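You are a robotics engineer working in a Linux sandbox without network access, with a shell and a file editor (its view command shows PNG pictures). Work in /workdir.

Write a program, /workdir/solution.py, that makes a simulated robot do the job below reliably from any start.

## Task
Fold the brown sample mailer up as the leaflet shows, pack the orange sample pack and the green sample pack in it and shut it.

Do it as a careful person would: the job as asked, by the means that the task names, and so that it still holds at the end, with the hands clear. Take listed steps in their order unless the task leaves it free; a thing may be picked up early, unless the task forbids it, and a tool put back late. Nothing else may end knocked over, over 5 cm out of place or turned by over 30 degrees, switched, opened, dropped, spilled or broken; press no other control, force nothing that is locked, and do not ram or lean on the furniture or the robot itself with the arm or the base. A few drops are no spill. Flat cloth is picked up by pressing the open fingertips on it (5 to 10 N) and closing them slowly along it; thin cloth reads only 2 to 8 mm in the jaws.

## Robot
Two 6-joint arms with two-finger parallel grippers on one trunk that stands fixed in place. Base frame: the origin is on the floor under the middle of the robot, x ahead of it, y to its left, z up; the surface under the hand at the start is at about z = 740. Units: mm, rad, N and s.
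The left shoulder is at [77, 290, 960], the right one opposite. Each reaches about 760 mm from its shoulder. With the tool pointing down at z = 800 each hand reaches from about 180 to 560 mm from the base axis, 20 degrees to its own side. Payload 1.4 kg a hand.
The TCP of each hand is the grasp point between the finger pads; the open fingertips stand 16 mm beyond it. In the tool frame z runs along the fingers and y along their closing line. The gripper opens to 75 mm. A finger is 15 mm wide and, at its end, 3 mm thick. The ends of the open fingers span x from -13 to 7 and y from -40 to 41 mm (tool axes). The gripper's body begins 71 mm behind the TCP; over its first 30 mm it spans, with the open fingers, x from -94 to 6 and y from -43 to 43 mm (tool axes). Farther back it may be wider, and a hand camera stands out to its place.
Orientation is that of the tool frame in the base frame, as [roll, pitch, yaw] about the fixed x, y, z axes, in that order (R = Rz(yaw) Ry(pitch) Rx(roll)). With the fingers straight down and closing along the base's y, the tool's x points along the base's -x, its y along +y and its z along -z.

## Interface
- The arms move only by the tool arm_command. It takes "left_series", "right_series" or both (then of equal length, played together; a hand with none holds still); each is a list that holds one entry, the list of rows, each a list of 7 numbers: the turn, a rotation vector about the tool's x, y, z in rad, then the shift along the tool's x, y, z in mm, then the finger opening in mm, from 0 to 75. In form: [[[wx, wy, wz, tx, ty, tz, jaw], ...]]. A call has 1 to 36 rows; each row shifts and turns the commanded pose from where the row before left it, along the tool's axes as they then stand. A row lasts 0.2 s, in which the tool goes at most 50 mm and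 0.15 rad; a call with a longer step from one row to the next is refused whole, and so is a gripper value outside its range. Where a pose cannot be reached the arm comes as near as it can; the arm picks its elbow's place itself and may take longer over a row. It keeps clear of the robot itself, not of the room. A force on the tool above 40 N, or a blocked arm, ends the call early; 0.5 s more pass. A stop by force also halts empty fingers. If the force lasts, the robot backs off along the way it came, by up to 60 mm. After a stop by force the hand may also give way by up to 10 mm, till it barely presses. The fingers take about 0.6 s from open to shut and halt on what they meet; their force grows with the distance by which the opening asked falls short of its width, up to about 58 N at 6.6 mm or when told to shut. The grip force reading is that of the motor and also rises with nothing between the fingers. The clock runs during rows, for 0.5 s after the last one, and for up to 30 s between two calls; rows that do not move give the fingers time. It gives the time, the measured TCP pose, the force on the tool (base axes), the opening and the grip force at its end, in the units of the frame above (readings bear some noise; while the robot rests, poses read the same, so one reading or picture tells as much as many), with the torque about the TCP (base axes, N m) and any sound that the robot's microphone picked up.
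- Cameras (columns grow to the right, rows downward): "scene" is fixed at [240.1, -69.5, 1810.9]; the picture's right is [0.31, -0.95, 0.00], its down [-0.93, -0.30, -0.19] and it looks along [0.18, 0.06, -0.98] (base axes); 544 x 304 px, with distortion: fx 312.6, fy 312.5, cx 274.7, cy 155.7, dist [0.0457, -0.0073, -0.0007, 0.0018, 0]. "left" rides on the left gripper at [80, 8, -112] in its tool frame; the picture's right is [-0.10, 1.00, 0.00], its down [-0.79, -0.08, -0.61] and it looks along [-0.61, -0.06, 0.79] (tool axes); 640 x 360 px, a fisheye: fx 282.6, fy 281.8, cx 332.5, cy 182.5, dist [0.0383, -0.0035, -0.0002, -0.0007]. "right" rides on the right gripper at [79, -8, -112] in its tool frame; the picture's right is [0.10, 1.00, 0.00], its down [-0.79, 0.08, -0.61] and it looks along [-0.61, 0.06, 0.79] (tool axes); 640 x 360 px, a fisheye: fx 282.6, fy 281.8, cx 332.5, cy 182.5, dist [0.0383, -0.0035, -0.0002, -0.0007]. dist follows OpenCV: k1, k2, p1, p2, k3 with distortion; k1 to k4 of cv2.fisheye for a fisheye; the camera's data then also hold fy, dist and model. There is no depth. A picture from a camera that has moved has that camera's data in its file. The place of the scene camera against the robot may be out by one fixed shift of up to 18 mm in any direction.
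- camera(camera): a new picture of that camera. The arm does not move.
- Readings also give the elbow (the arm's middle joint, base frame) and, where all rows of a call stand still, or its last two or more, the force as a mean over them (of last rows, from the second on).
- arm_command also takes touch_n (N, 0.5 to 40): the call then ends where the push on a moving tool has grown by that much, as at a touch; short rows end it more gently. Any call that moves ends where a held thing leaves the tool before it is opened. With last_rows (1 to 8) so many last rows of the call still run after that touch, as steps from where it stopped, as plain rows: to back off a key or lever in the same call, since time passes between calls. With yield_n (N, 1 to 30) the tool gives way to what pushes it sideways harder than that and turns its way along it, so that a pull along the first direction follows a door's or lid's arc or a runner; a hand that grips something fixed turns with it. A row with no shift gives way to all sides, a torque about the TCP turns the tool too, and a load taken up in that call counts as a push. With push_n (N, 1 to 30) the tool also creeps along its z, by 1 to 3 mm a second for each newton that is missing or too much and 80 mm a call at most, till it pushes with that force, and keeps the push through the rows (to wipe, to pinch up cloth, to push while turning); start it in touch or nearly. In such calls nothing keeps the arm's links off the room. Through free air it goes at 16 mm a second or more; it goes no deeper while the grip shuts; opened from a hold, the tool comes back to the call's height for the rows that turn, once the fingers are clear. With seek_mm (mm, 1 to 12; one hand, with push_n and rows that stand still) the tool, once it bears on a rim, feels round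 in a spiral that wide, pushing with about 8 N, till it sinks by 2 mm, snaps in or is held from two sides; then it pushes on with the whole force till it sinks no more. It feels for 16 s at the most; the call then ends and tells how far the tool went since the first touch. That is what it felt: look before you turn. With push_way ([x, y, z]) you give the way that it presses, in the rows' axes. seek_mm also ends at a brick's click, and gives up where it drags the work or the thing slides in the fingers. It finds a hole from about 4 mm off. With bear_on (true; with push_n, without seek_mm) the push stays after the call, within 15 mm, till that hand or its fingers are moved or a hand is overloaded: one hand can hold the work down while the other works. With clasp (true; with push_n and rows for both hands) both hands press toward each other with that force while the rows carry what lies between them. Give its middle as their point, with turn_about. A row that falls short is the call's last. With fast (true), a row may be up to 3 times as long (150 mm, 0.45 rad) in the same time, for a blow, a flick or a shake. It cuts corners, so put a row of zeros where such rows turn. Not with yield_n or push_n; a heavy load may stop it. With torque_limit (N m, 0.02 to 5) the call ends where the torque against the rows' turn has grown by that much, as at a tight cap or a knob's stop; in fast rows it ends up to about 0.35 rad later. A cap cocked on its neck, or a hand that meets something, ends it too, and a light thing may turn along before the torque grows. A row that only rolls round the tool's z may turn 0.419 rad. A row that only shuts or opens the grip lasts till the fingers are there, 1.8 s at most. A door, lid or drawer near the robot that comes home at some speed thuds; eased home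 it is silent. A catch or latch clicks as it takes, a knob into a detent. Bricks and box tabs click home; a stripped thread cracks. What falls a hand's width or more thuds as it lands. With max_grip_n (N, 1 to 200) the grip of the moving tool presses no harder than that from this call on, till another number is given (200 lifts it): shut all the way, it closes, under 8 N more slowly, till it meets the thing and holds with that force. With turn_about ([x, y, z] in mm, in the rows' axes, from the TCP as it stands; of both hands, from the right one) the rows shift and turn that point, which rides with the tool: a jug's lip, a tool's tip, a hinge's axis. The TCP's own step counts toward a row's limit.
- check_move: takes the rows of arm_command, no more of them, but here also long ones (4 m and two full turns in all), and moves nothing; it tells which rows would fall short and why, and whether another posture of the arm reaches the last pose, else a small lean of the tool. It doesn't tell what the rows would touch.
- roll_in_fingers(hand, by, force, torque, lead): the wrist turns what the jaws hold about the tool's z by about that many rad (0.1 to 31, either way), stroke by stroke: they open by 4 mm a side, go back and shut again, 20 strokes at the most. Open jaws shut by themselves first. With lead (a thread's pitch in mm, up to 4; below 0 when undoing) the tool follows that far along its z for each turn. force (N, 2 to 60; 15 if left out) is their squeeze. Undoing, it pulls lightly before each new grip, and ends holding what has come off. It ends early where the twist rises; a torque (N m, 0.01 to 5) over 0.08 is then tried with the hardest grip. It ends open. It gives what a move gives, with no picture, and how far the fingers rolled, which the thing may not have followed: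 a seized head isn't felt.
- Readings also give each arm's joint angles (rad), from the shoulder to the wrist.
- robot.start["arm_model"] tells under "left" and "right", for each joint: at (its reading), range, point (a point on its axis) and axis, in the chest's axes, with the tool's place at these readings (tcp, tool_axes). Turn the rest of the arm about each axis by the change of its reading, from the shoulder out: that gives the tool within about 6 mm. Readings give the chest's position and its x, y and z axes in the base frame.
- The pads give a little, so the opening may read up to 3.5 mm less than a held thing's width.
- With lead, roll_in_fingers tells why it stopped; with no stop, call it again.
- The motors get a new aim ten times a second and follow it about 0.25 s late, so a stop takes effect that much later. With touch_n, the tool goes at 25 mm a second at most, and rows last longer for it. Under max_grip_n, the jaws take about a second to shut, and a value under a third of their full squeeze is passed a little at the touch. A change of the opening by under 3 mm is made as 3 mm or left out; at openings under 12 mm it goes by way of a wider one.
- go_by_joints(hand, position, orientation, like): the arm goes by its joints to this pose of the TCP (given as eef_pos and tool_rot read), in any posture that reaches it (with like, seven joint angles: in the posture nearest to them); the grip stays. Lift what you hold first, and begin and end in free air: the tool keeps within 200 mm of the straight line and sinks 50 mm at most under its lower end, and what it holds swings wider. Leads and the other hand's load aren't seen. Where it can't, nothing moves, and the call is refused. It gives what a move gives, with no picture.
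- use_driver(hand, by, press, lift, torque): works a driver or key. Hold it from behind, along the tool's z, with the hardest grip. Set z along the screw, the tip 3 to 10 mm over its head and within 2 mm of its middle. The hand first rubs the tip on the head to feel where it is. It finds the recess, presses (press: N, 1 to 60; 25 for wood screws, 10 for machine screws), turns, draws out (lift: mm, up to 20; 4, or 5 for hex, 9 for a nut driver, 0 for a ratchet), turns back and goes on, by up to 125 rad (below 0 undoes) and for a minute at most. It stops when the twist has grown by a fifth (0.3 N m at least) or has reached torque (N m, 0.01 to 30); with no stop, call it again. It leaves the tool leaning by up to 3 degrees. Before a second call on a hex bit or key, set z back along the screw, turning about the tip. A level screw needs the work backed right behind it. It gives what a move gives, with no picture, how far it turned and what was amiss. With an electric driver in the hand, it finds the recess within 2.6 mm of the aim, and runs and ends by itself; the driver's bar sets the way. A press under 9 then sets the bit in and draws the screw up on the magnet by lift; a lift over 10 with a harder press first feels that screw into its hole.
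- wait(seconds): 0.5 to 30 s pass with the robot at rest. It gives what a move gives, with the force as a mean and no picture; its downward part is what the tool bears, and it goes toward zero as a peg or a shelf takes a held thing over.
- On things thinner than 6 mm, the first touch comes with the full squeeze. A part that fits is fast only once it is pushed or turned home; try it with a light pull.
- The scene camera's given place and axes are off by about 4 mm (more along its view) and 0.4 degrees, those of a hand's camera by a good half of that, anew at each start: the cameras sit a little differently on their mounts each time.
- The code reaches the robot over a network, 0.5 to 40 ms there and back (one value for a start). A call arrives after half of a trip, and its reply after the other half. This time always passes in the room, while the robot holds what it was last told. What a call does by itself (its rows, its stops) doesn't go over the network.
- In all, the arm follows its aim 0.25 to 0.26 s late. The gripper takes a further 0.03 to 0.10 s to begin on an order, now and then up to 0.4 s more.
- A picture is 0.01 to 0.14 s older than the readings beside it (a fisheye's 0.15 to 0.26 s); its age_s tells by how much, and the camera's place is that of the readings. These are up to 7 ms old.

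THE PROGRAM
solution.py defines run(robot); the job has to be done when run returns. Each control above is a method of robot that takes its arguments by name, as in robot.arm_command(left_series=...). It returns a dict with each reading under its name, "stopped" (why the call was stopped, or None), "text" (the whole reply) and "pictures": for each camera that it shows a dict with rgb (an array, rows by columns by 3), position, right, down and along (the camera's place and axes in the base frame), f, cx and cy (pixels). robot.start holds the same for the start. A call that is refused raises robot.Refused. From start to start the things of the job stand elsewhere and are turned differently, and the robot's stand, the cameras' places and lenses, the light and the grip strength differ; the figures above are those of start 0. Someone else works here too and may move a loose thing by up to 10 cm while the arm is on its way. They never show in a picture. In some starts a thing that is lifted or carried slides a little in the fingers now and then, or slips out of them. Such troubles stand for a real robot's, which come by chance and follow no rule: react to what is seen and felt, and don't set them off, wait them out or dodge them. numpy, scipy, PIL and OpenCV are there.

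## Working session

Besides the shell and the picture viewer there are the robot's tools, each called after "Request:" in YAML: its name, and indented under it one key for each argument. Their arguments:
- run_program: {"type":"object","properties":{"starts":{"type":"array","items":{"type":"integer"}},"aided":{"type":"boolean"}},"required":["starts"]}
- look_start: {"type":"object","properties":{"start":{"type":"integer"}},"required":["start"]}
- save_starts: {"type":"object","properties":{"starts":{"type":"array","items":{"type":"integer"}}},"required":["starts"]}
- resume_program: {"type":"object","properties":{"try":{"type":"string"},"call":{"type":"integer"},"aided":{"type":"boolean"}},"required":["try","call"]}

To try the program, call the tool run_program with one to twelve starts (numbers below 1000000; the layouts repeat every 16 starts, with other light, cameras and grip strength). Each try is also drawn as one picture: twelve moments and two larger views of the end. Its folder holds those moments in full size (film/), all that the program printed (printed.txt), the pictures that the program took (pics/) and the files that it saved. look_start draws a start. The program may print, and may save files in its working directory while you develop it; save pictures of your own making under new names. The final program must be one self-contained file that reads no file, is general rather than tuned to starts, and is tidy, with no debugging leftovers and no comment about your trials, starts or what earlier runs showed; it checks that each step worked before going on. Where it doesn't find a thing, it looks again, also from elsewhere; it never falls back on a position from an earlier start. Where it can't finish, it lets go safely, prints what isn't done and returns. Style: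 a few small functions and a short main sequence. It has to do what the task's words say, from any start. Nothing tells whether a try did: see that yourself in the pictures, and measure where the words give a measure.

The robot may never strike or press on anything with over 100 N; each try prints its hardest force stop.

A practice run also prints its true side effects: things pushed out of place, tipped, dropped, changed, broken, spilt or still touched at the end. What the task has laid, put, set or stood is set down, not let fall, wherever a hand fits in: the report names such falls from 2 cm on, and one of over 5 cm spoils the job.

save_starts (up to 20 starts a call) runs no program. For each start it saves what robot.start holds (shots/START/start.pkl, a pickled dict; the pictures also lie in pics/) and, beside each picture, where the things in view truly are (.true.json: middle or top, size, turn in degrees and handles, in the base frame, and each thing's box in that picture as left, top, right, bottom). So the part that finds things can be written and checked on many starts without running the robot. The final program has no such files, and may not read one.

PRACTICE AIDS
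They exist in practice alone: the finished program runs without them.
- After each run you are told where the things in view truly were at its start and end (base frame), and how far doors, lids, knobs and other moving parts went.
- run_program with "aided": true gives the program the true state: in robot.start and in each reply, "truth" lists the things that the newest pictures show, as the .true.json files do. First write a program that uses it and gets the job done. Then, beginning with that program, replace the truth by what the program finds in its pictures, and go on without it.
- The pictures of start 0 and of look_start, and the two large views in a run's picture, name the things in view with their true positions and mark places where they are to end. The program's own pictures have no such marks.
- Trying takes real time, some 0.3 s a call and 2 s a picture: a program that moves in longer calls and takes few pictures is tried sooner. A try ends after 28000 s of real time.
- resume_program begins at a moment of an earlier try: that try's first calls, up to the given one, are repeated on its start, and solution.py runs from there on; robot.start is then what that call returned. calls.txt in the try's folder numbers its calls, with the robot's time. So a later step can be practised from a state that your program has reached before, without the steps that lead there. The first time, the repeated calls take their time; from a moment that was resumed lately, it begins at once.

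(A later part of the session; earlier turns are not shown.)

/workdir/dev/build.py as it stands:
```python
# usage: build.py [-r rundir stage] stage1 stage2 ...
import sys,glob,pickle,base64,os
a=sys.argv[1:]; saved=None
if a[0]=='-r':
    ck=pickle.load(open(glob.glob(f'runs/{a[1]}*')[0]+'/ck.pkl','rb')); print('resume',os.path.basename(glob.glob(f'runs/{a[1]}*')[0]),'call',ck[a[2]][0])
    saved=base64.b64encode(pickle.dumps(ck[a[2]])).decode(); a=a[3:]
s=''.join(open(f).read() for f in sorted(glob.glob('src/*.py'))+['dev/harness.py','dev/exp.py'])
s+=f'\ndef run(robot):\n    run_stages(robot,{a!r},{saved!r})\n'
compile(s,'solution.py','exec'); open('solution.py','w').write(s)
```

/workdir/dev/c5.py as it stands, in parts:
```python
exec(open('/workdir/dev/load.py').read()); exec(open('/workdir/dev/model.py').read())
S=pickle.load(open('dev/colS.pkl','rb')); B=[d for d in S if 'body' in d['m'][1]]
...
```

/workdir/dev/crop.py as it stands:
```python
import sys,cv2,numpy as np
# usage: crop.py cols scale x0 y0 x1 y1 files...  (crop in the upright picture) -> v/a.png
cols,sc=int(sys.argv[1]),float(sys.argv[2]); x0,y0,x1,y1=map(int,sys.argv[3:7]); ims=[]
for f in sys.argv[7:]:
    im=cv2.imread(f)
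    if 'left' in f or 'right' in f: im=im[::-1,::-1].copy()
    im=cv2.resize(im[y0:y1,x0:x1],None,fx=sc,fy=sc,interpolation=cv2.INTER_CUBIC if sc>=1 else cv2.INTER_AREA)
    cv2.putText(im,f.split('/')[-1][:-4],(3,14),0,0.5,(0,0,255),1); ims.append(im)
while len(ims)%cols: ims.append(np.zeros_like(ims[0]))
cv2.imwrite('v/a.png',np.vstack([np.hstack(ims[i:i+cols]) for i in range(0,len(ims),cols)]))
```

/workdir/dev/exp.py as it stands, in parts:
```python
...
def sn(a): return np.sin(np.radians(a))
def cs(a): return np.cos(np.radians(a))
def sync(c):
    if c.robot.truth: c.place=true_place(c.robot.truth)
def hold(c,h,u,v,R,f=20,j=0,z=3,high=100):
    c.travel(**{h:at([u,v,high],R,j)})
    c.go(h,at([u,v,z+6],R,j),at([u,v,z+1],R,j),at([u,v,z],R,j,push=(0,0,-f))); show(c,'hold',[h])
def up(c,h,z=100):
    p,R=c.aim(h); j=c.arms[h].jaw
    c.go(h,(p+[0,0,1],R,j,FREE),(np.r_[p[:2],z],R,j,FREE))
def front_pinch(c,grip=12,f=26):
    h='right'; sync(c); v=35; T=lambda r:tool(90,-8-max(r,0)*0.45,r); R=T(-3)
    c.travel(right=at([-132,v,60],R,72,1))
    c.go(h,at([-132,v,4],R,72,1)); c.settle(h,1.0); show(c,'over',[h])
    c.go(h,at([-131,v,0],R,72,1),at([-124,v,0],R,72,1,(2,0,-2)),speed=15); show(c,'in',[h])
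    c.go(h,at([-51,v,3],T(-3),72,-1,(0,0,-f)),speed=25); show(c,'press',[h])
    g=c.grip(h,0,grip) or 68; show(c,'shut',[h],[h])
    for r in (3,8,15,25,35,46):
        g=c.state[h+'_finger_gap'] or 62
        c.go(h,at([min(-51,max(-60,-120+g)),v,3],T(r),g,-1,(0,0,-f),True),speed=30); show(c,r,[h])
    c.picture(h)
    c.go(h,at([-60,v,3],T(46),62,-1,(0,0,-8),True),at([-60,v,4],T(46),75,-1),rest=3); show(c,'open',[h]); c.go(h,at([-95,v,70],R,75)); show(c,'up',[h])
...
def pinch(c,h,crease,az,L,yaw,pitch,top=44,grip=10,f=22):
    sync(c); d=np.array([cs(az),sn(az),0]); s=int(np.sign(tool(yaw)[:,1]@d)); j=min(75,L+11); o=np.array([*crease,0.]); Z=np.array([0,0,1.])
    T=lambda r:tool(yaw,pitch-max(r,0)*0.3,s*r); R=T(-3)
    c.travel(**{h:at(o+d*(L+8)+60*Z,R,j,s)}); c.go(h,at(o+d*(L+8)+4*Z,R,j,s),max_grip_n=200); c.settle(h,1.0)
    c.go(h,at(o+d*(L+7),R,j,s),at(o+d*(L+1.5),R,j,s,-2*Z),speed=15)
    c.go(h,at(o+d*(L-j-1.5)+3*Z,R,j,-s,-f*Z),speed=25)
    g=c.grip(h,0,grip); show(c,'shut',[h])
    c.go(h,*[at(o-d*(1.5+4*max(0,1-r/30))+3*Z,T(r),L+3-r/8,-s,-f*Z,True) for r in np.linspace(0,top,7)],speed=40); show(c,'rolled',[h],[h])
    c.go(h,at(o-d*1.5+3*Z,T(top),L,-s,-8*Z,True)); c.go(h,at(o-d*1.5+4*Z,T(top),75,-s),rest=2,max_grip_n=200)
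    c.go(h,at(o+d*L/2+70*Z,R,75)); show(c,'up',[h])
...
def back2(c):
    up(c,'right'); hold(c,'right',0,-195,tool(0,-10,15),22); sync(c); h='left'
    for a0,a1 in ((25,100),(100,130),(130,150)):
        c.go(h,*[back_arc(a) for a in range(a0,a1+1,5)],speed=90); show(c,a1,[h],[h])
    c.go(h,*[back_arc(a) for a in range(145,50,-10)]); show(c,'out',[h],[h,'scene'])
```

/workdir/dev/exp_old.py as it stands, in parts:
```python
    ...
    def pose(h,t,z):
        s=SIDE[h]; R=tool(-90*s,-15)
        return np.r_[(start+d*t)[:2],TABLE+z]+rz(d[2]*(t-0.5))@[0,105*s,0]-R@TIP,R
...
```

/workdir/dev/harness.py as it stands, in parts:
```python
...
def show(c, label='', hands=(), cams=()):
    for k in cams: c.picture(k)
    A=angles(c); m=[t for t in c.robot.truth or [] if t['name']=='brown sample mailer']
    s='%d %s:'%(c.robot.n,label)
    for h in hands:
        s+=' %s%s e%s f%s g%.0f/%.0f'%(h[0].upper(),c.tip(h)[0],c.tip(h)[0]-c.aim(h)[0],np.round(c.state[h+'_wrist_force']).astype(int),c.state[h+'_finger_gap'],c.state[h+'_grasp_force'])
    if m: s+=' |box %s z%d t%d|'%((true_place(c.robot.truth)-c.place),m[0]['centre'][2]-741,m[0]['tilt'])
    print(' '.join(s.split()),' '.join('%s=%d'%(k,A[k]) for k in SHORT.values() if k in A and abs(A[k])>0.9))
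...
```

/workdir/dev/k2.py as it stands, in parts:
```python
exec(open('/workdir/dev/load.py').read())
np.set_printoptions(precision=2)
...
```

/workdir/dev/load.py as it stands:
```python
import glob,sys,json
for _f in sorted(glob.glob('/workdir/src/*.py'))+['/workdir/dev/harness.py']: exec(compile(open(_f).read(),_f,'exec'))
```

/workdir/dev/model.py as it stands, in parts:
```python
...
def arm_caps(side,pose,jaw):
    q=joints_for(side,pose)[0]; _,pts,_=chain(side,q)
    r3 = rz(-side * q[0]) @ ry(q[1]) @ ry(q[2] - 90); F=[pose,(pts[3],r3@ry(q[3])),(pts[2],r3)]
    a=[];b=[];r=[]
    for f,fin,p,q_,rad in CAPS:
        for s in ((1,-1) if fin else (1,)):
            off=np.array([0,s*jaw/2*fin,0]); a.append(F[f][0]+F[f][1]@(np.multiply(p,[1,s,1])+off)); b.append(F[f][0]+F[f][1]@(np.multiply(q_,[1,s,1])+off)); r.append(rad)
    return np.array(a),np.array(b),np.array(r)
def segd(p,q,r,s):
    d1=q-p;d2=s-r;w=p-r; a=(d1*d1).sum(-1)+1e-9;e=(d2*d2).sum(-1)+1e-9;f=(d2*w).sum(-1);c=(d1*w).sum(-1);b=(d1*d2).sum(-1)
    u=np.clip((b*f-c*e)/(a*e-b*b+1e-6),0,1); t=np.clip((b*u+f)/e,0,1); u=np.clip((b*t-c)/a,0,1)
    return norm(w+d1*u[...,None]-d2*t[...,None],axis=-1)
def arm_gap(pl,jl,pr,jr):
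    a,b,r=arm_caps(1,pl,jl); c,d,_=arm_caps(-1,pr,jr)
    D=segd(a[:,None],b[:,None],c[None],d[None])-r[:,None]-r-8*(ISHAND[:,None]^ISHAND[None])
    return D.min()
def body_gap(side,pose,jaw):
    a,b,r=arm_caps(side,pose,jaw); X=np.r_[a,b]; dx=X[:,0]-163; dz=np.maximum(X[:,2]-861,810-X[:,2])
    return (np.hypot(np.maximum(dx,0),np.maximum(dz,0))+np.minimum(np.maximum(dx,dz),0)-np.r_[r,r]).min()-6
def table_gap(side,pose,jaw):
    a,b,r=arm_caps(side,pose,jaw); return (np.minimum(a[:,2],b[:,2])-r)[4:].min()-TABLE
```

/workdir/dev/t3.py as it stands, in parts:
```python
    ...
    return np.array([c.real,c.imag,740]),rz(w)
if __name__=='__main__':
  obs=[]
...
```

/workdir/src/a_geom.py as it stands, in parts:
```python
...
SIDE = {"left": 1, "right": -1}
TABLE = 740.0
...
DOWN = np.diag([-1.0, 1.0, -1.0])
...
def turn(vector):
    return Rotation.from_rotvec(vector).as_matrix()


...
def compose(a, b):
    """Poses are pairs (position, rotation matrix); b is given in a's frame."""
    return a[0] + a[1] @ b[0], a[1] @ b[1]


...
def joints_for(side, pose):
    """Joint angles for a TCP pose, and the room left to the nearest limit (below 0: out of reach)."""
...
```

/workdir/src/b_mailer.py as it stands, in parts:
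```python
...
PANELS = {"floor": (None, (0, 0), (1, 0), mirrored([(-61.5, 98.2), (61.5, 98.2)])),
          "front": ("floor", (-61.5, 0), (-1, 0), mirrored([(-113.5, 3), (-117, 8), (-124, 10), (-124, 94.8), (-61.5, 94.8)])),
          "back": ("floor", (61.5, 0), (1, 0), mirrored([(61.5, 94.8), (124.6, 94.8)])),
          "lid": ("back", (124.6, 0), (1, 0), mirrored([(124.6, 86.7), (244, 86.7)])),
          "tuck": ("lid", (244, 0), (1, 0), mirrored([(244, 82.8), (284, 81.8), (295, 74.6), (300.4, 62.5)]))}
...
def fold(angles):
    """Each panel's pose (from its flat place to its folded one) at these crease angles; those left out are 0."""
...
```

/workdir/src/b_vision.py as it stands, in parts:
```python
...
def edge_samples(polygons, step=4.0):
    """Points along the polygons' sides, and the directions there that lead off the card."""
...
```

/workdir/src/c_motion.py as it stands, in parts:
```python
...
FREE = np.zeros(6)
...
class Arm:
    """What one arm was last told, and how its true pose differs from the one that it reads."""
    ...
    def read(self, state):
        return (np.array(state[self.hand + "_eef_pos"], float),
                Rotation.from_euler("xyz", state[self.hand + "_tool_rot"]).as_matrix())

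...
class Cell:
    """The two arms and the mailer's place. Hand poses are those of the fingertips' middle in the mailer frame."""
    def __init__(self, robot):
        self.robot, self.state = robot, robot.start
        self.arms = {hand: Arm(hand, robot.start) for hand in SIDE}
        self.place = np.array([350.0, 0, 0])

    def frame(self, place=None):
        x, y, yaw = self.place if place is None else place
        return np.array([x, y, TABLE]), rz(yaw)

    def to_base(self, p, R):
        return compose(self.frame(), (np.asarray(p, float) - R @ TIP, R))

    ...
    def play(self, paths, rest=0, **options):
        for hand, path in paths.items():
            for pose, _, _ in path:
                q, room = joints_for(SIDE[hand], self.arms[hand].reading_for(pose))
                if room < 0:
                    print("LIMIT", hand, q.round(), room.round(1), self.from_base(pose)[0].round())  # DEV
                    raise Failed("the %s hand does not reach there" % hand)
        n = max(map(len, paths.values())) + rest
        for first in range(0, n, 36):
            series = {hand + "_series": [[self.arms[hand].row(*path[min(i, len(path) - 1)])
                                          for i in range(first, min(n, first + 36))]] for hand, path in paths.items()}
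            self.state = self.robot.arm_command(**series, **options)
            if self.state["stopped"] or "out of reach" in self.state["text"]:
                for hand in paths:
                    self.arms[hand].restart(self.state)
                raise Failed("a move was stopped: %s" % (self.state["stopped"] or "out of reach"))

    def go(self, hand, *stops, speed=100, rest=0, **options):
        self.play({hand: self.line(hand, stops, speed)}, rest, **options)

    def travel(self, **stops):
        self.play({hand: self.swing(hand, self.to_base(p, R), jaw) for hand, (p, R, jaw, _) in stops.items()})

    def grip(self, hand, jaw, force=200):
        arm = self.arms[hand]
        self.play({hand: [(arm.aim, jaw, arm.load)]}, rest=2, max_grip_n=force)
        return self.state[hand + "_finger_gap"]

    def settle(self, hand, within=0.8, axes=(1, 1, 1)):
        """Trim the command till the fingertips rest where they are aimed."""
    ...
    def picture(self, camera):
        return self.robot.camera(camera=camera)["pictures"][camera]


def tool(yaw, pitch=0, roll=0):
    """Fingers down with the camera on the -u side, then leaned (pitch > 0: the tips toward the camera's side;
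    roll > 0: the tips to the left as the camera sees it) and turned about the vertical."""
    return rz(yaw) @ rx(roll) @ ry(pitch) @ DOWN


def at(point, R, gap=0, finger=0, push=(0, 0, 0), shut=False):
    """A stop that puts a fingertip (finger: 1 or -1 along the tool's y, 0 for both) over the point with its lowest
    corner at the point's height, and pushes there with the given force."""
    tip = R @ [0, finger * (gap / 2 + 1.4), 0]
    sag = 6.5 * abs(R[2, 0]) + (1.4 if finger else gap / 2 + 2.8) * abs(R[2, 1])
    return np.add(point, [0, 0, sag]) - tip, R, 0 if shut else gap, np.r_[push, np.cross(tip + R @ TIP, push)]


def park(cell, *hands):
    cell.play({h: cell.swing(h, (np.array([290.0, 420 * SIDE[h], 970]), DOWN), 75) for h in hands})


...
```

```bash
cd /workdir && cat > dev/dry.py <<'EOF'
# ideal robot; prints limits and clearances.  usage: dry.py x y yaw stage...
exec(open('/workdir/dev/load.py').read()); exec(open('/workdir/dev/model.py').read()); exec(open('/workdir/dev/exp.py').read())
import collections
GRID={}
for _n,(_,_,_,_o) in PANELS.items():
    _o=np.array(_o,np.float32); _g=[(u,v,1.5) for u in np.arange(-130,305,9.) for v in np.arange(-230,231,9.) if cv2.pointPolygonTest(_o,(u,v),False)>0]
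    GRID[_n]=np.r_[np.array(_g).reshape(-1,3),edge_samples([_o.astype(float)],5)[0]]
class Fake:
    Refused=Exception; truth=None; n=0; dry=True; cell=None
    def __init__(s):
        s.pose={h:(np.array([290.0,420*SIDE[h],970]),DOWN) for h in SIDE}; s.jaw={h:75 for h in SIDE}; s.t=0; s.start=s.state(); s.worst={}
    def state(s):
        d={'stopped':None,'time':s.t,'text':'','pictures':{k:None for k in('left','right','scene')}}
        for h in SIDE:
            d[h+'_eef_pos']=s.pose[h][0]; d[h+'_tool_rot']=Rotation.from_matrix(s.pose[h][1]).as_euler('xyz'); d[h+'_finger_gap']=s.jaw[h]; d[h+'_wrist_force']=[0,0,0]
        return d
    def arm_command(s,**kw):
        hs=[h for h in SIDE if h+'_series' in kw]; s.n+=1; s.t+=0.5; c=s.cell
        P={n:compose(c.frame(),p) for n,p in fold(getattr(c,'angles',{})).items() if n}; X={n:GRID[n]@P[n][1].T+P[n][0] for n in P}; X={n:x for n,x in X.items() if x[:,2].max()>TABLE+25}
        for i in range(len(kw[hs[0]+'_series'][0])):
            s.t+=0.2; w={}
            for h in hs:
                r=kw[h+'_series'][0][i]; s.pose[h]=compose(s.pose[h],(np.array(r[3:6]),turn(r[:3]))); s.jaw[h]=r[6]
                w['body']=min(w.get('body',999),body_gap(SIDE[h],s.pose[h],r[6])); w['room'+h[0]]=joints_for(SIDE[h],s.pose[h])[1]
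                true=c.arms[h].aims.pop(0); w['table']=min(w.get('table',999),table_gap(SIDE[h],true,r[6])+6)
                a,b,rad=arm_caps(SIDE[h],true,r[6])
                for n,x in X.items():
                    D=segd(a[:,None],b[:,None],x[None],x[None])-rad[:,None]; k=D.min(1).argmin()
                    w[h[0]+('fin' if k<6 else 'cam' if k in(11,12) else 'body')+':'+n]=D.min()+9
            w['arm']=arm_gap(s.pose['left'],s.jaw['left'],s.pose['right'],s.jaw['right'])
            for k in w: s.worst[k]=min(s.worst.get(k,999),w[k])
        return s.state()
    def wait(s,seconds): s.t+=seconds; return s.state()
    def camera(s,camera): return s.state()
_row=Arm.row
def row(s,pose,jaw,load): s.__dict__.setdefault('aims',[]).append(pose); return _row(s,pose,jaw,load)
Arm.row=row
Cell.settle=lambda *a,**k:None
def show(c,label='',hands=(),cams=()):
    bad={k:int(v)-9*(':' in k)-6*(k=='table') for k,v in c.robot.worst.items() if v<(12 if k[:4]!='room' else 5)}
    if bad: print(label,str(bad).replace("'",''))
    c.robot.worst={}
def angles(c): return collections.defaultdict(float)
def dry(stages,place=None,saved=None):
    c=Cell(Fake()); c.robot.cell=c
    if saved:
        n,blob=pickle.loads(base64.b64decode(saved)); d,arms,st=pickle.loads(blob); c.__dict__.update(d)
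        for h in arms: c.arms[h].__dict__.update(arms[h]); c.robot.pose[h]=c.arms[h].told; c.robot.jaw[h]=c.arms[h].jaw
        c.state=c.robot.state()
    else: c.place=np.array(place,float)
    for name in stages: eval(name if '(' in name else name+'(c)'); show(c,'end '+name)
    print('time',round(c.robot.t))
if __name__=='__main__': dry(sys.argv[4:],sys.argv[1:4])
EOF
cat >> dev/build.py <<'EOF'
if saved and not os.environ.get('NODRY'):
    G={'__name__':'x'}; exec(open('dev/dry.py').read(),G); G['dry'](a,saved=saved)
EOF
sed -i 's/        self.place = np.array(\[350.0, 0, 0\])/        self.place, self.angles = np.array([350.0, 0, 0]), {}/' src/c_motion.py
python3 - <<'EOF'
s=open('/workdir/dev/exp.py').read()
s=s.replace("    c.travel(**{h:at(o+d*(L+8)+60*Z,R,j,s)});","    park(c,OTHER[h]); c.travel(**{h:at(o+d*(L+8)+80*Z,R,j,s)});")
s=s.replace("hold(c,'right',0,-195,tool(0,-10,15),22); sync(c); h='left'","hold(c,'right',-20,-159,tool(0,-20,25),22); sync(c); h='left'")
s=s.replace("show(c,'out',[h],[h,'scene'])","show(c,'out',[h],[h,'scene']); c.angles.update(front=73,back=73); c.go(h,at([130,190,110],tool(0,-15,-45))); up(c,'right')")
s+='''
OTHER={'left':'right','right':'left'}
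def inner_pinches(c):
    for h,s in SIDE.items(): pinch(c,h,(-10,168*s),90*s,59.8,0,-12,38,8,18)
def spot(name,p,**ang):
    o,R=fold({k.replace('_',' '):v for k,v in ang.items()})[name]; return o+R@p
def ears(c,h):
    s=SIDE[h]; hold(c,OTHER[h],0,-50*s,tool(80*s,-35),22); sync(c); R=tool(-75*s,-50)
    for wall,k in (('front',-1),('back',1)):
        name=h+' '+wall+' ear'; P=lambda e,r=44: spot(name,[k*88,s*(94.8+r),-4],**{wall:75,name:e})
        c.travel(**{h:at(P(-25,75)+[0,0,60],R)}); c.go(h,at(P(-25,75),R),at(P(-25),R)); show(c,'at')
        c.go(h,*[at(P(e),R) for e in range(-20,91,10)],speed=60); show(c,90,[h],[h])
        c.go(h,*[at(P(e),R) for e in range(100,151,10)],speed=60); show(c,150,[h],[h])
        c.go(h,*[at(P(e),R) for e in range(130,49,-20)],at(P(50,70)+[0,0,60],R)); show(c,'out',[],[h])
    up(c,OTHER[h])
def side(c,h):
    s=SIDE[h]; hold(c,OTHER[h],0,-45*s,tool(80*s,-22),22); sync(c); T=lambda r:tool(0,-22,-r*s); u=-3
    c.travel(**{h:at([u,245*s,70],T(40))})
    c.go(h,at([u,243*s,3],T(40)),at([u,213*s,3],T(40)),speed=60)
    c.go(h,*[at([u,s*(101+112*cs(a)),112*sn(a)],T(40-a/9)) for a in range(5,91,5)],speed=80); show(c,'up',[h],[h])
    for a in range(105,256,30):
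        st=[]
        for b in (a,a+15):
            v,z=93+47*cs(b)-5*max(0,-sn(b)),66+47*sn(b); r=30-(b-90)/6
            st.append(at([u,s*v,z],T(r),(101-v)/cs(r),-s))
        c.go(h,*st,speed=50); show(c,a+15,[h],[h])
    c.grip(h,0,15); show(c,'squeezed',[h],[h]); c.grip(h,30); up(c,h,110); up(c,OTHER[h]); show(c,'done',[],[h,OTHER[h]])
'''
open('/workdir/dev/exp.py','w').write(s)
EOF
python3 dev/build.py -r 030 front_sweep "up(c,'right')" "up(c,'left')" inner_pinches back1 back2 "ears(c,'left')" "ears(c,'right')" "side(c,'left')"
```

```text
resume 030_start15 call 75
90 {lfin:left front ear: -4}
at {lfin:left wing: 0}
90 {lfin:left back ear: -4, lfin:left wing: 2}
90 {rfin:right front ear: -4}
at {rfin:right wing: 0}
90 {rfin:right back ear: -4, rfin:right wing: 2}
hold {arm: 10}
time 174
```

Request:
resume_program:
  try: "030_start15"
  call: 75
  aided: true

```text
start 15: the program ran to its end; ended at 335 s after 133 calls; force stops 1, the hardest at 70 N; side effects: sample mailer is still touched; sample mailer left side is still touched; sample mailer left inner is still touched; picture: runs/032_start15/film.png
truly, at the start (base frame, mm): brown sample mailer middle [391.0, 93.0, 741.0], turned -108.0 degrees; orange sample pack middle [458.0, 483.0, 749.0], turned 11.0 degrees; brown sample mailer inside top [394.0, 92.0, 743.0], turned -108.0 degrees; green sample pack middle [363.0, -279.0, 749.0], turned 155.0 degrees; brown sample mailer right inner wall middle [331.0, -96.0, 741.0], turned to 0.0 degrees (shut 90.0, open 0.0); brown sample mailer right wall top middle [341.0, -64.0, 741.0], turned to 0.0 degrees (shut 90.0, open 0.0); brown sample mailer right outer wall middle [352.0, -31.0, 741.0], turned to 0.0 degrees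 (shut 90.0, open 0.0); brown sample mailer left front ear middle [340.0, 238.0, 741.0], turned to -0.0 degrees (shut 90.0, open 0.0); brown sample mailer right front ear middle [266.0, 4.0, 741.0], turned to -0.0 degrees (shut 90.0, open 0.0); brown sample mailer right back ear middle [441.0, -51.0, 741.0], turned to 0.0 degrees (shut 90.0, open 0.0); brown sample mailer left outer wall middle [430.0, 217.0, 741.0], turned to 0.0 degrees (shut 90.0, open 0.0); brown sample mailer front wall middle [302.0, 121.0, 741.0], turned to 0.0 degrees (shut 90.0, open 0.0); brown sample mailer left wall top middle [440.0, 251.0, 741.0], turned to 0.0 degrees (shut 90.0, open 0.0); brown sample mailer left inner wall middle [451.0, 283.0, 741.0], turned to 0.0 degrees (shut 90.0, open 0.0); brown sample mailer right lid wing middle [534.0, -68.0, 741.0], turned to 0.0 degrees (shut 90.0, open 0.0); brown sample mailer left back ear middle [515.0, 183.0, 741.0], turned to 0.0 degrees (shut 90.0, open 0.0)
truly, at the end (base frame, mm): brown sample mailer middle [401.0, 30.0, 741.0], turned -98.0 degrees; orange sample pack middle [458.0, 483.0, 749.0], turned 11.0 degrees; green sample pack middle [363.0, -279.0, 749.0], turned 155.0 degrees; brown sample mailer left inner wall middle [410.0, 96.0, 799.0], turned to 102.4 degrees (shut 90.0, open 0.0); brown sample mailer left wall top middle [414.0, 125.0, 808.0], turned to 8.1 degrees (shut 90.0, open 0.0); brown sample mailer left outer wall middle [414.0, 127.0, 773.0], turned to 92.2 degrees (shut 90.0, open 0.0); brown sample mailer left front ear middle [365.0, 129.0, 780.0], turned to 94.3 degrees (shut 90.0, open 0.0); brown sample mailer right front ear middle [337.0, -66.0, 780.0], turned to 70.3 degrees (shut 90.0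, open 0.0); brown sample mailer right outer wall middle [384.0, -99.0, 742.0], turned to 0.0 degrees (shut 90.0, open 0.0); brown sample mailer front wall middle [327.0, 40.0, 770.0], turned to 65.1 degrees (shut 90.0, open 0.0); brown sample mailer right wall top middle [379.0, -133.0, 742.0], turned to 0.7 degrees (shut 90.0, open 0.0); brown sample mailer back wall middle [494.0, 18.0, 742.0], turned to 0.0 degrees (shut 90.0, open 0.0); brown sample mailer right back ear middle [476.0, -103.0, 742.0], turned to 0.0 degrees (shut 90.0, open 0.0); brown sample mailer left back ear middle [509.0, 139.0, 742.0], turned to 0.1 degrees (shut 90.0, open 0.0); brown sample mailer right inner wall middle [375.0, -166.0, 751.0], turned to 16.8 degrees (shut 90.0, open 0.0); brown sample mailer left lid wing middle [600.0, 113.0, 750.0], turned to 21.5 degrees (shut 90.0, open 0.0)
truly, parts that move: brown sample mailer right inner wall turns from 90 (shut) to 0 (open) degrees: 0 at the start, 0 to 40.5 on the way, 16.8 at the end; brown sample mailer right wall top turns from 90 (shut) to 0 (open) degrees: 0 at the start, -0.6 to 0.7 on the way, 0.7 at the end; brown sample mailer right outer wall turns from 90 (shut) to 0 (open) degrees: 0 at the start, -0.1 to 0.1 on the way, 0 at the end; brown sample mailer left front ear turns from 90 (shut) to 0 (open) degrees: -0 at the start, -5 to 137.7 on the way, 94.3 at the end; brown sample mailer right front ear turns from 90 (shut) to 0 (open) degrees: -0 at the start, -5 to 140 on the way, 70.3 at the end; brown sample mailer right back ear turns from 90 (shut) to 0 (open) degrees: 0 at the start, 0 to 0 on the way, 0 at the end; brown sample mailer left outer wall turns from 90 (shut) to 0 (open) degrees: 0 at the start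, -0.1 to 96.4 on the way, 92.2 at the end; brown sample mailer front wall turns from 90 (shut) to 0 (open) degrees: 0 at the start, 0 to 76.2 on the way, 65.1 at the end
 |box [0. 0. 0.] z0 t0| Li=13 Ri=16 F=65 LFe=70 RFe=140
181 out: |box [0. 0. 0.] z0 t0| Li=13 Ri=16 F=65 LFe=70 RFe=70
183 at: |box [0. 0. 0.] z0 t0| Li=13 Ri=16 F=65 LFe=70
185 90: R[ 25.1 -98.9 44.3] e[-0.8 1.4 0.8] f[ 0 -1 2] g0/38 |box [0. 0. 0.] z0 t0| Li=13 Ri=16 F=65 LFe=70 RFe=70
187 150: R[ 42.8 -58. 39.9] e[0.3 1.4 0.9] f[-3 -2 2] g0/38 |box [0. 0. 0.] z0 t0| Li=13 Ri=16 F=65 LFe=70 RFe=70
189 out: |box [0. 0. 0.] z0 t0| Li=13 Ri=16 F=65 LFe=70 RFe=70
191 after ears(c,'right'): |box [0. 0. 0.] z0 t0| Li=13 Ri=16 F=65 LFe=70 RFe=70
== side(c,'left') call 191 t 313.0
193 hold: R[ -8.3 -53.4 -4.5] e[-8.3 -8.4 -9.9] f[-2 -2 28] g0/38 |box [0. 0. 0.] z0 t0| Li=13 Ri=16 F=65 LFe=70 RFe=70
197 up: L[ -2.1 102. 117.1] e[0.9 1. 1.6] f[ 1 1 -2] g0/43 |box [ 1. -1. -0.7] z0 t0| Lo=73 Lt=9 Li=27 Ri=16 F=65 LFe=81 RFe=70
199 120: L[ -1.1 84. 104.9] e[ 1.9 -2.5 3.3] f[-3 2 1] g35/0 |box [ 1. -1. -0.7] z0 t0| Lo=89 Lt=9 Li=28 Ri=16 F=65 LFe=89 RFe=70
201 150: L[-0.1 72.7 87.2] e[ 2.9 -5.3 4.3] f[-1 2 3] g52/1 |box [ 1. -1. -0.7] z0 t0| Lo=95 Lt=13 Li=39 Ri=16 F=65 LFe=103 RFe=70
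203 180: L[ 0.5 68.3 66.5] e[ 3.5 -6.5 5.5] f[-1 0 4] g57/1 |box [ 1. -1. -0.7] z0 t0| Lo=96 Lt=14 Li=64 Ri=16 F=65 LFe=104 RFe=70
205 210: L[ 1.3 69.4 48.3] e[ 4.3 -7.4 7.9] f[-4 4 11] g52/1 |box [ 1. -1. -0.7] z0 t0| Lo=95 Lt=12 Li=91 Ri=16 F=65 LFe=103 RFe=70
207 240: L[-0.2 72.1 40.5] e[ 2.8 -12.4 14.3] f[-7 10 31] g49/55 |box [ 1. -1. -0.7] z0 t0| Lo=93 Lt=8 Li=101 Ri=16 F=65 LFe=97 RFe=70
  [call 208 stopped: stopped in row 2 (left hand): the force on the tool passed its limit at 70 N (the readings are from after the stop); the commanded pose is now the measured one]
Traceback (most recent call last):
  File "solution.py", line 554, in run_stages
    eval(name if '(' in name else name+'(c)')
    ~~~~^^^^^^^^^^^^^^^^^^^^^^^^^^^^^^^^^^^^^
  File "<string>", line 1, in <module>
  File "solution.py", line 652, in side
    c.go(h,*st,speed=50); show(c,a+15,[h],[h])
    ~~~~^^^^^^^^^^^^^^^^
  File "solution.py", line 411, in go
    self.play({hand: self.line(hand, stops, speed)}, rest, **options)
    ~~~~~~~~~^^^^^^^^^^^^^^^^^^^^^^^^^^^^^^^^^^^^^^^^^^^^^^^^^^^^^^^^
  File "solution.py", line 408, in play
    raise Failed("a move was stopped: %s" % (self.state["stopped"] or "out of reach"))
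<run_path>.Failed: a move was stopped: stopped in row 2 (left hand): the force on the tool passed its limit at 70 N (the readings are from after the stop); the commanded pose is now the measured one
```

```bash
cd /workdir && grep -v '^==' runs/032*/printed.txt | head -40 | cut -c1-220
```

```text
77 after up(c,'right'): |box [ 0.2 0. -0. ] z0 t0| F=73 LFe=-5 RFe=-5
79 after up(c,'left'): |box [ 0.2 0. -0. ] z1 t0| F=73 LFe=-5 RFe=-5
87 shut: L[-15.1 197.8 -2.5] e[-5.1 5.6 -5. ] f[ 1 -1 27] g69/7 |box [0. 0.8 0.1] z1 t0| F=73 LFe=-5 RFe=-5
89 rolled: L[-13.4 185.6 19.7] e[-3.4 -4.8 -4.9] f[-2 -4 25] g62/6 |box [0. 0.2 0.1] z1 t0| Lt=6 Li=34 F=72 LFe=-5 RFe=-5
92 up: L[ -5. 200.8 72.9] e[ 5. 2.9 -0.5] f[-1 -1 -2] g75/0 |box [ 0.8 7. -0.2] z1 t0| Li=13 F=72 LFe=-5 RFe=-5
102 shut: R[ -17. -200.2 -1.6] e[-7. -7.9 -4.1] f[ 0 0 24] g69/9 |box [ 0.2 0. -0.2] z1 t0| Li=13 F=72 LFe=-5 RFe=-5
104 rolled: R[ -13.8 -191.2 22.6] e[-3.8 -0.7 -2.1] f[-1 0 22] g59/12 |box [ 0.2 0.8 -0.2] z1 t0| Li=13 Ri=40 F=72 LFe=-5 RFe=-5
107 up: R[ -12. -200.1 73. ] e[-2. -2.2 -0.4] f[ 4 1 -1] g75/0 |box [ 0.8 -0.1 0. ] z1 t0| Li=13 Ri=16 F=72 LFe=-5 RFe=-5
108 after inner_pinches: |box [ 0.8 -0.1 0. ] z1 t0| Li=13 Ri=16 F=72 LFe=-5 RFe=-5
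118 shut: L[182.8 113.7 -7.8] e[ -9.2 5.8 -11.8] f[-1 -1 24] g63/8 |box [ 0.5 0.1 -0.4] z1 t0| Li=13 LFe=-5
120 rolled: L[184.1 107.6 10.9] e[ -7.9 0.1 -12.1] f[-1 -2 23] g50/0 |box [0.4 0.2 0.1] z1 t0| Li=13 F=72 Lw=38
123 up: L[196. 116.3 79.6] e[4. 2.8 4.8] f[ 0 0 -1] g75/0 |box [0.4 0.2 0.1] z1 t0| Li=13 F=72 Lw=14
125 hold: R[-12.6 -18.1 -5.2] e[-12.6 -8.1 -11.5] f[-2 -4 27] g0/38 |box [ 0.2 0.1 -0. ] z0 t0| Ri=16 F=72 RFe=-5 Lw=14
127 under: L[192.6 130.8 3.9] e[ 0.6 8.8 -3.4] f[ 5 5 -1] g0/43 |box [ 1. -1. -1.1] z0 t0| Ri=16 F=72 RFe=-5 Lw=15
129 25: L[183.1 118.3 54.9] e[ 1.7 3.8 -3.8] f[ 1 0 -5] g0/43 |box [ 1.2 -1.5 -1.5] z0 t0| Ri=16 F=72 B=9 RFe=-5 lid=3 Lw=46
131 50: L[150.5 109.5 103.6] e[ 1.6 -0.5 0.7] f[ 3 0 -2] g0/43 |box [ 1.2 -1.5 -1.5] z0 t0| Ri=16 F=72 RFe=-5 Lw=21
133 80: L[ 89.3 109.1 131.4] e[ 0.3 -0.9 0.6] f[5 0 0] g0/43 |box [ 1.2 -1.5 -1.5] z0 t0| Li=13 F=72 LFe=-5 RFe=-5 Lw=21
135 out: L[179.5 113.8 59.4] e[-1.9 -0.7 0.6] f[-1 0 2] g0/43 |box [ 1.2 -1.5 -1.5] z0 t0| Ri=16 F=72 RFe=-5 Lw=21
136 after back1: |box [ 1.2 -1.5 -1.5] z0 t0| Ri=16 F=72 RFe=-5 Lw=21
139 hold: R[ -32.6 -165.6 -3.6] e[-12.6 -6.6 -9.8] f[-2 -4 26] g0/38 |box [ 1.2 -1.5 -1.5] z1 t0| Ri=16 F=72 RFe=-5 Lw=21
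141 100: L[ 44.2 110.3 130.9] e[0.3 0.3 0.5] f[ 5 0 -2] g0/43 |box [0. 0. 0.] z1 t0| Li=13 Ri=16 F=72 LFe=-5 RFe=-5
143 130: L[-19.1 109.7 102. ] e[-0.9 -0.3 0.5] f[ 4 0 -1] g0/43 |box [0. 0. 0.] z1 t0| Li=13 Ri=16 F=72 LFe=-5 RFe=-5
145 150: L[-51.2 109.6 66.9] e[-2.6 -0.4 -0.1] f[ 1 -1 0] g0/43 |box [0. 0. 0.] z1 t0| Li=13 Ri=16 F=72 LFe=-5 RFe=-5
148 out: L[140.4 110.2 112.5] e[0.2 0.2 2.7] f[-6 0 0] g0/43 |box [0. 0.2 0. ] z1 t0| Ri=16 F=72 RFe=-5 Lw=21
151 after back2: |box [ 0. 0.5 -0.1] z1 t0| Li=13 Ri=16 F=72 RFe=-5 Lw=21
153 hold: R[-13.4 -59.2 -5.3] e[-13.4 -9.2 -12. ] f[-3 -7 33] g0/38 |box [0. 0.2 0. ] z0 t0| Li=13 Ri=16 F=72 RFe=-5 Lw=21
155 at: |box [ 0. 0.2 -0.1] z0 t0| Li=13 Ri=16 F=72 RFe=-5
157 90: L[-24.1 102.3 43.2] e[ 1.7 2. -0.3] f[-1 1 2] g0/43 |box [0. 0.5 0. ] z0 t0| Li=13 Ri=16 F=74 LFe=88 RFe=-5
159 150: L[-42.1 61.8 40.4] e[0.4 2.4 1.4] f[ 4 1 -1] g0/43 |box [ 0. 0.8 -0. ] z0 t0| Li=13 Ri=16 F=63 LFe=137 RFe=-5
161 out: |box [ 0. 0.8 -0. ] z0 t0| Li=13 Ri=16 F=63 LFe=70 RFe=-5
163 at: |box [ 0. 0.8 -0. ] z0 t0| Li=13 Ri=16 F=63 RFe=-5 Lw=21
165 90: L[ 23.5 100.4 41.5] e[-2.3 0.1 -2. ] f[ 4 1 -2] g0/43 |box [ 0. 0.8 -0. ] z0 t0| Li=13 Ri=16 F=63 LFe=70 RFe=-5
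167 150: L[43.2 58.8 40.6] e[ 0.7 -0.6 1.6] f[-3 0 2] g0/44 |box [ 0. 0.8 -0. ] z0 t0| Li=13 Ri=16 F=63 LFe=70 RFe=-5
169 out: |box [ 0. 0.8 -0. ] z0 t0| Li=13 Ri=16 F=63 LFe=70 RFe=-5
171 after ears(c,'left'): |box [ 0. 0.8 -0. ] z1 t0| Li=13 Ri=16 F=63 LFe=70 RFe=-5
173 hold: L[-10. 53.7 -0.8] e[-10. 3.7 -7.6] f[ 1 3 26] g0/43 |box [ 0. 0.8 -0. ] z0 t0| Li=13 Ri=16 F=63 LFe=70 RFe=-5
175 at: |box [0. 0. 0.] z0 t0| Li=13 Ri=16 F=63 LFe=70 RFe=-5
177 90: R[ -28.7 -101.9 41.1] e[-2.9 -1.6 -2.4] f[-3 -3 3] g0/39 |box [0. 0. 0.] z0 t0| Li=13 Ri=16 F=75 LFe=70 RFe=86
179 150: R[-45. -61.6 36.4] e[-2.5 -2.1 -2.6] f[ 0 -2 2] g0/38 |box [0. 0. 0.] z0 t0| Li=13 Ri=16 F=65 LFe=70 RFe=140
181 out: |box [0. 0. 0.] z0 t0| Li=13 Ri=16 F=65 LFe=70 RFe=70
```

```bash
cd /workdir && python3 dev/crop.py 2 0.8 0 0 640 360 $(ls runs/032*/pics/*left.png | tail -6); ls runs/032*/film
```

```text
00_125s.png
01_143s.png
02_152s.png
03_175s.png
04_196s.png
05_207s.png
06_233s.png
07_246s.png
08_263s.png
09_295s.png
10_312s.png
11_335s.png
```

View /workdir/v/a.png

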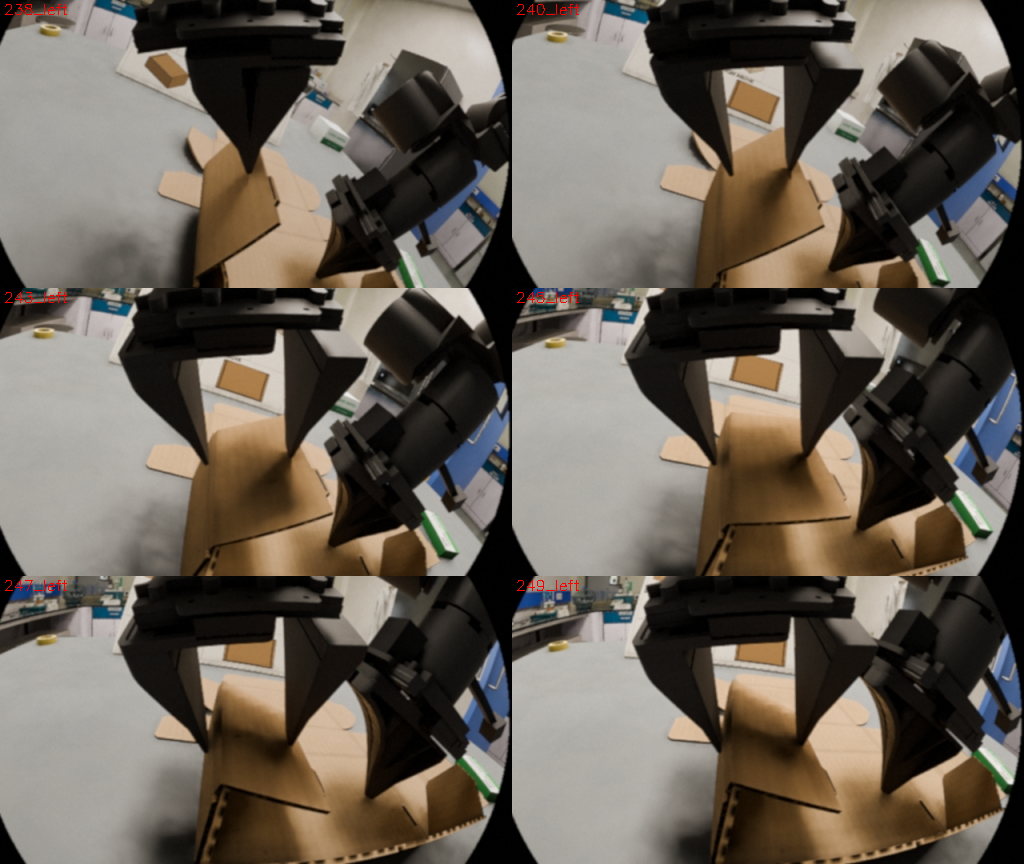

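```bash
cd /workdir && cat >> dev/exp.py <<'EOF'
def front0(c): pinch(c,'right',(-61.5,35),180,62.5,90,-14,45,12,25)
def back_arc(a,r=190): return at([61.5+r*cs(a),66,r*sn(a)],tool(0,-40+min(a,90)*0.55,-45-min(a,90)/9))
def back1(c):
    sync(c); h='right'; v=-15; T=lambda r:tool(90,-25,r)
    c.go(h,at([-106,v,30],T(-12),75,1),at([-106,v,12],T(-12),75,1,(0,0,-3)),at([-106,v,3],T(-12),75,1,(0,0,-8)),speed=50); show(c,'seesaw',[h])
    R=back_arc(0)[1]; c.travel(left=at([250,190,90],R)); c.go('left',at([256,150,4],R),at([256,66,4],R),speed=80); show(c,'under',['left'],['left'])
    c.go(h,at([-30,v,3],T(0),75,-1,(0,0,-18)),at([-30,v,3],T(22),75,-1,(0,0,-24)),speed=40); show(c,'held',[h],['left'])
    h='left'
    for a0,a1 in ((5,25),(25,50),(50,80)):
        c.go(h,*[back_arc(a) for a in range(a0,a1+1,5)],speed=90); show(c,a1,[h],[h])
    c.go(h,*[back_arc(a) for a in range(75,20,-10)],speed=150); show(c,'out',[h],[h])
def back2(c):
    up(c,'right',60); hold(c,'right',-20,-157,tool(0,-20,25),22,high=60); sync(c); h='left'
    for a0,a1 in ((25,100),(100,130),(130,150)):
        c.go(h,*[back_arc(a) for a in range(a0,a1+1,5)],speed=120); show(c,a1,[h],[h])
    c.go(h,*[back_arc(a) for a in range(145,60,-10)],speed=150); show(c,'out',[h],[h]); c.go(h,at([150,190,180],back_arc(60)[1])); c.angles.update(back=73); up(c,'right',60)
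def front1(c):
    sync(c); h='right'; v=-25; R=tool(90,-35,-12)
    c.travel(right=at([-135,v,50],R),left=at([0,200,130],tool(-90,-35)))
    hold(c,'left',15,45,tool(-90,-35),22,high=70); sync(c)
    def arc(a,f=5):
        w=np.clip((a-60)/40,0,1); r=62-14*w
        return at([-61.5-r*cs(a)-4*sn(a),v,max(1,1.5+r*sn(a)-14*(1-w)-2*cs(a)*w)],R,push=f*np.array([1-w+w*sn(a),0,w*cs(a)]))
    c.go(h,at([-131,v,2],R)); c.go(h,*[arc(a) for a in np.arange(10,146,5)],speed=40); show(c,'over',[h])
    c.go(h,*[(arc(a)[0]-[8,0,-8],R,0,FREE) for a in np.arange(145,55,-10)],speed=80); show(c,'out',[h],[h]); c.angles.update(front=73)
    up(c,h); up(c,'left')
def ears(c,h):
    s=SIDE[h]; R=tool(-75*s,-50); c.travel(**{h:at([-30,170*s,110],R)}); hold(c,OTHER[h],0,-50*s,tool(80*s,-35),18); sync(c)
    for wall,k in (('front',-1),('back',1)):
        name=h+' '+wall+' ear'; P=lambda e,r=44: spot(name,[k*88,s*(94.8+r),-4],**{wall:73,name:e})
        c.go(h,at(P(-10,85)+[0,0,20],R),at(P(-25,75),R),at(P(-30),R)); show(c,'at')
        c.go(h,*[at(P(e),R) for e in range(-20,151,10)],speed=70); show(c,150,[h],[h])
        c.go(h,*[at(P(e),R) for e in range(130,49,-20)],at(P(40,90)+[0,0,20],R)); show(c,'out',[],[h]); c.angles[name]=70
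    up(c,OTHER[h]); up(c,h)
def rails(c,h):
    s=SIDE[h]; R=tool(90*s,48); sync(c); v=92*s
    c.travel(**{OTHER[h]:at([-20,-220*s,110],tool(0,-22,40*s))})
    c.travel(**{h:at([-30,200*s,150],tool(0),75)}); c.travel(**{h:at([-30,180*s,110],R,75)})
    c.go(h,at([0,v,80],R,75)); c.settle(h,1.5); show(c,'over',[h],[h])
    c.go(h,at([0,v,64],R,75,0,(0,0,-5)),speed=30); show(c,'on',[h],[h])
    for j,z in ((55,60),(38,55),(24,49)):
        c.go(h,at([0,v,z],R,j,0,(0,0,-8)),speed=10); show(c,j,[h],[h])
EOF
python3 dev/build.py -r 023 drag inner_pinches front0 back1 back2 front1 "ears(c,'left')" "ears(c,'right')" "rails(c,'right')"
```

```text
resume 023_start15 call 34
LIMIT left [10. 60. 40. 88. 35. -7.] -0.1 [ 61.  66. 193.]Traceback (most recent call last):
  File "/workdir/dev/build.py", line 11, in <module>
    G={'__name__':'x'}; exec(open('dev/dry.py').read(),G); G['dry'](a,saved=saved)
                                                           ~~~~~~~~^^^^^^^^^^^^^^^
  File "<string>", line 51, in dry
  File "<string>", line 1, in <module>
  File "<string>", line 109, in back2
  File "/workdir/src/c_motion.py", line 132, in go
    self.play({hand: self.line(hand, stops, speed)}, rest, **options)
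    ~~~~~~~~~^^^^^^^^^^^^^^^^^^^^^^^^^^^^^^^^^^^^^^^^^^^^^^^^^^^^^^^^
  File "/workdir/src/c_motion.py", line 120, in play
    raise Failed("the %s hand does not reach there" % hand)
x.Failed: the left hand does not reach there
```

```bash
cd /workdir && sed -i 's/tool(0,-40+min(a,90)\*0.55,-45-min(a,90)\/9))/tool(0,-40+min(a,60)*0.5,-45-min(a,90)\/6))/' dev/exp.py && python3 dev/build.py -r 023 drag inner_pinches front0 back1 back2 front1 "ears(c,'left')" "ears(c,'right')" "rails(c,'right')"
```

```text
resume 023_start15 call 34
LIMIT left [-5. 74. 14. 88. 34. -6.] -5.3 [150. 190. 183.]Traceback (most recent call last):
  File "/workdir/dev/build.py", line 11, in <module>
    G={'__name__':'x'}; exec(open('dev/dry.py').read(),G); G['dry'](a,saved=saved)
                                                           ~~~~~~~~^^^^^^^^^^^^^^^
  File "<string>", line 51, in dry
  File "<string>", line 1, in <module>
  File "<string>", line 110, in back2
  File "/workdir/src/c_motion.py", line 132, in go
    self.play({hand: self.line(hand, stops, speed)}, rest, **options)
    ~~~~~~~~~^^^^^^^^^^^^^^^^^^^^^^^^^^^^^^^^^^^^^^^^^^^^^^^^^^^^^^^^
  File "/workdir/src/c_motion.py", line 120, in play
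    raise Failed("the %s hand does not reach there" % hand)
x.Failed: the left hand does not reach there
```

```bash
cd /workdir && sed -i 's/c.go(h,at(\[150,190,180\],back_arc(60)\[1\]))/c.go(h,at([140,180,180],tool(0,-25,-55)))/' dev/exp.py && python3 - <<'EOF'
s=open('/workdir/src/c_motion.py').read()
s=s.replace("                if room < 0:\n","                if room < 0 and not getattr(self.robot.__class__, 'dry', 0):  # DEV\n")
open('/workdir/src/c_motion.py','w').write(s)
EOF
python3 dev/build.py -r 023 drag inner_pinches front0 back1 back2 front1 "ears(c,'left')" "ears(c,'right')" "rails(c,'right')"
```

```text
resume 023_start15 call 34
150 {lfin:left front ear: -4}
at {lfin:left wing: -1}
150 {lfin:left back ear: -3, lfin:left wing: 1}
150 {rfin:right front ear: -3}
at {rfin:right wing: -1}
150 {rfin:right back ear: -3, rfin:right wing: 1}
over {roomr: 0}
on {roomr: 0, rfin:right front ear: -2, rfin:right back ear: -2}
55 {roomr: 0, rfin:right front ear: -3, rfin:right back ear: -3}
38 {roomr: 0, rfin:right front ear: -3, rfin:right back ear: -3}
24 {roomr: 0, rfin:right front ear: -1, rfin:right back ear: -1}
time 174
```

```bash
cd /workdir && python3 - <<'EOF'
exec(open('dev/dry.py').read().replace("__name__=='__main__'","0"))
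c=Cell(Fake())
for pl in ([397,25,-5.6],[390,0,0]):
  c.place=np.array(pl,float)
  for h,s in SIDE.items():
    for R in (tool(90*s,48),tool(90*s,48,-10*s),tool(-90*s,-60),tool(-90*s,-60,10*s)):
        print(pl,h,*joints_for(s,c.to_base([0,92*s,60],R)))
EOF
```

```text
[397, 25, -5.6] left [  3.1  43.  109.5  30.3  42.1  86.2] 31.803831439402018
[397, 25, -5.6] left [  2.9  39.4 117.7  15.8  41.6  86.1] 31.94849626823128
[397, 25, -5.6] left [  7.6  35.5 111.2  29.8  30.1 -85.9] 28.063062256226438
[397, 25, -5.6] left [  7.8  30.6 121.4  14.4  30.4 -85.8] 28.44692187667016
[397, 25, -5.6] right [ 12.5  34.4 129.3  -2.8  45.1 116.1] 1.9293897673187814
[397, 25, -5.6] right [ 13.4  32.9 135.9 -16.9  48.3 115.5] 2.5420977601165475
[397, 25, -5.6] right [ 17.3  27.1 130.7 -11.9  37.1 -49.8] 35.09840382867318
[397, 25, -5.6] right [ 18.9  24.9 138.2 -24.8  41.3 -51.7] 36.84265923822906
[390, 0, 0] left [  7.4  37.1 122.1  12.6  42.5 101. ] 16.959692546739404
[390, 0, 0] left [  7.8  34.5 129.6  -2.3  43.9 101.1] 16.886924281122816
[390, 0, 0] left [ 12.3  29.1 124.2   6.4  32.2 -66.4] 30.214913550838972
[390, 0, 0] left [ 13.2  25.6 133.1  -8.5  34.6 -66.7] 32.58057240001405
[390, 0, 0] right [  7.4  37.1 122.1  12.6  42.5 101. ] 16.959692546739404
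[390, 0, 0] right [  7.8  34.5 129.6  -2.3  43.9 101.1] 16.886924281122816
[390, 0, 0] right [ 12.3  29.1 124.2   6.4  32.2 -66.4] 30.214913550838972
[390, 0, 0] right [ 13.2  25.6 133.1  -8.5  34.6 -66.7] 32.58057240001405
```

```bash
cd /workdir && python3 dev/build.py -r 023 drag inner_pinches front0 back1 back2 front1 "ears(c,'right')" "ears(c,'left')" "rails(c,'left')" | tail -6
```

```text
150 {lfin:left back ear: -3, lfin:left wing: 1}
on {lfin:left front ear: -2, lfin:left back ear: -2}
55 {lfin:left front ear: -3, lfin:left back ear: -3}
38 {lfin:left front ear: -3, lfin:left back ear: -3}
24 {lfin:left front ear: -1, lfin:left back ear: -1}
time 174
```

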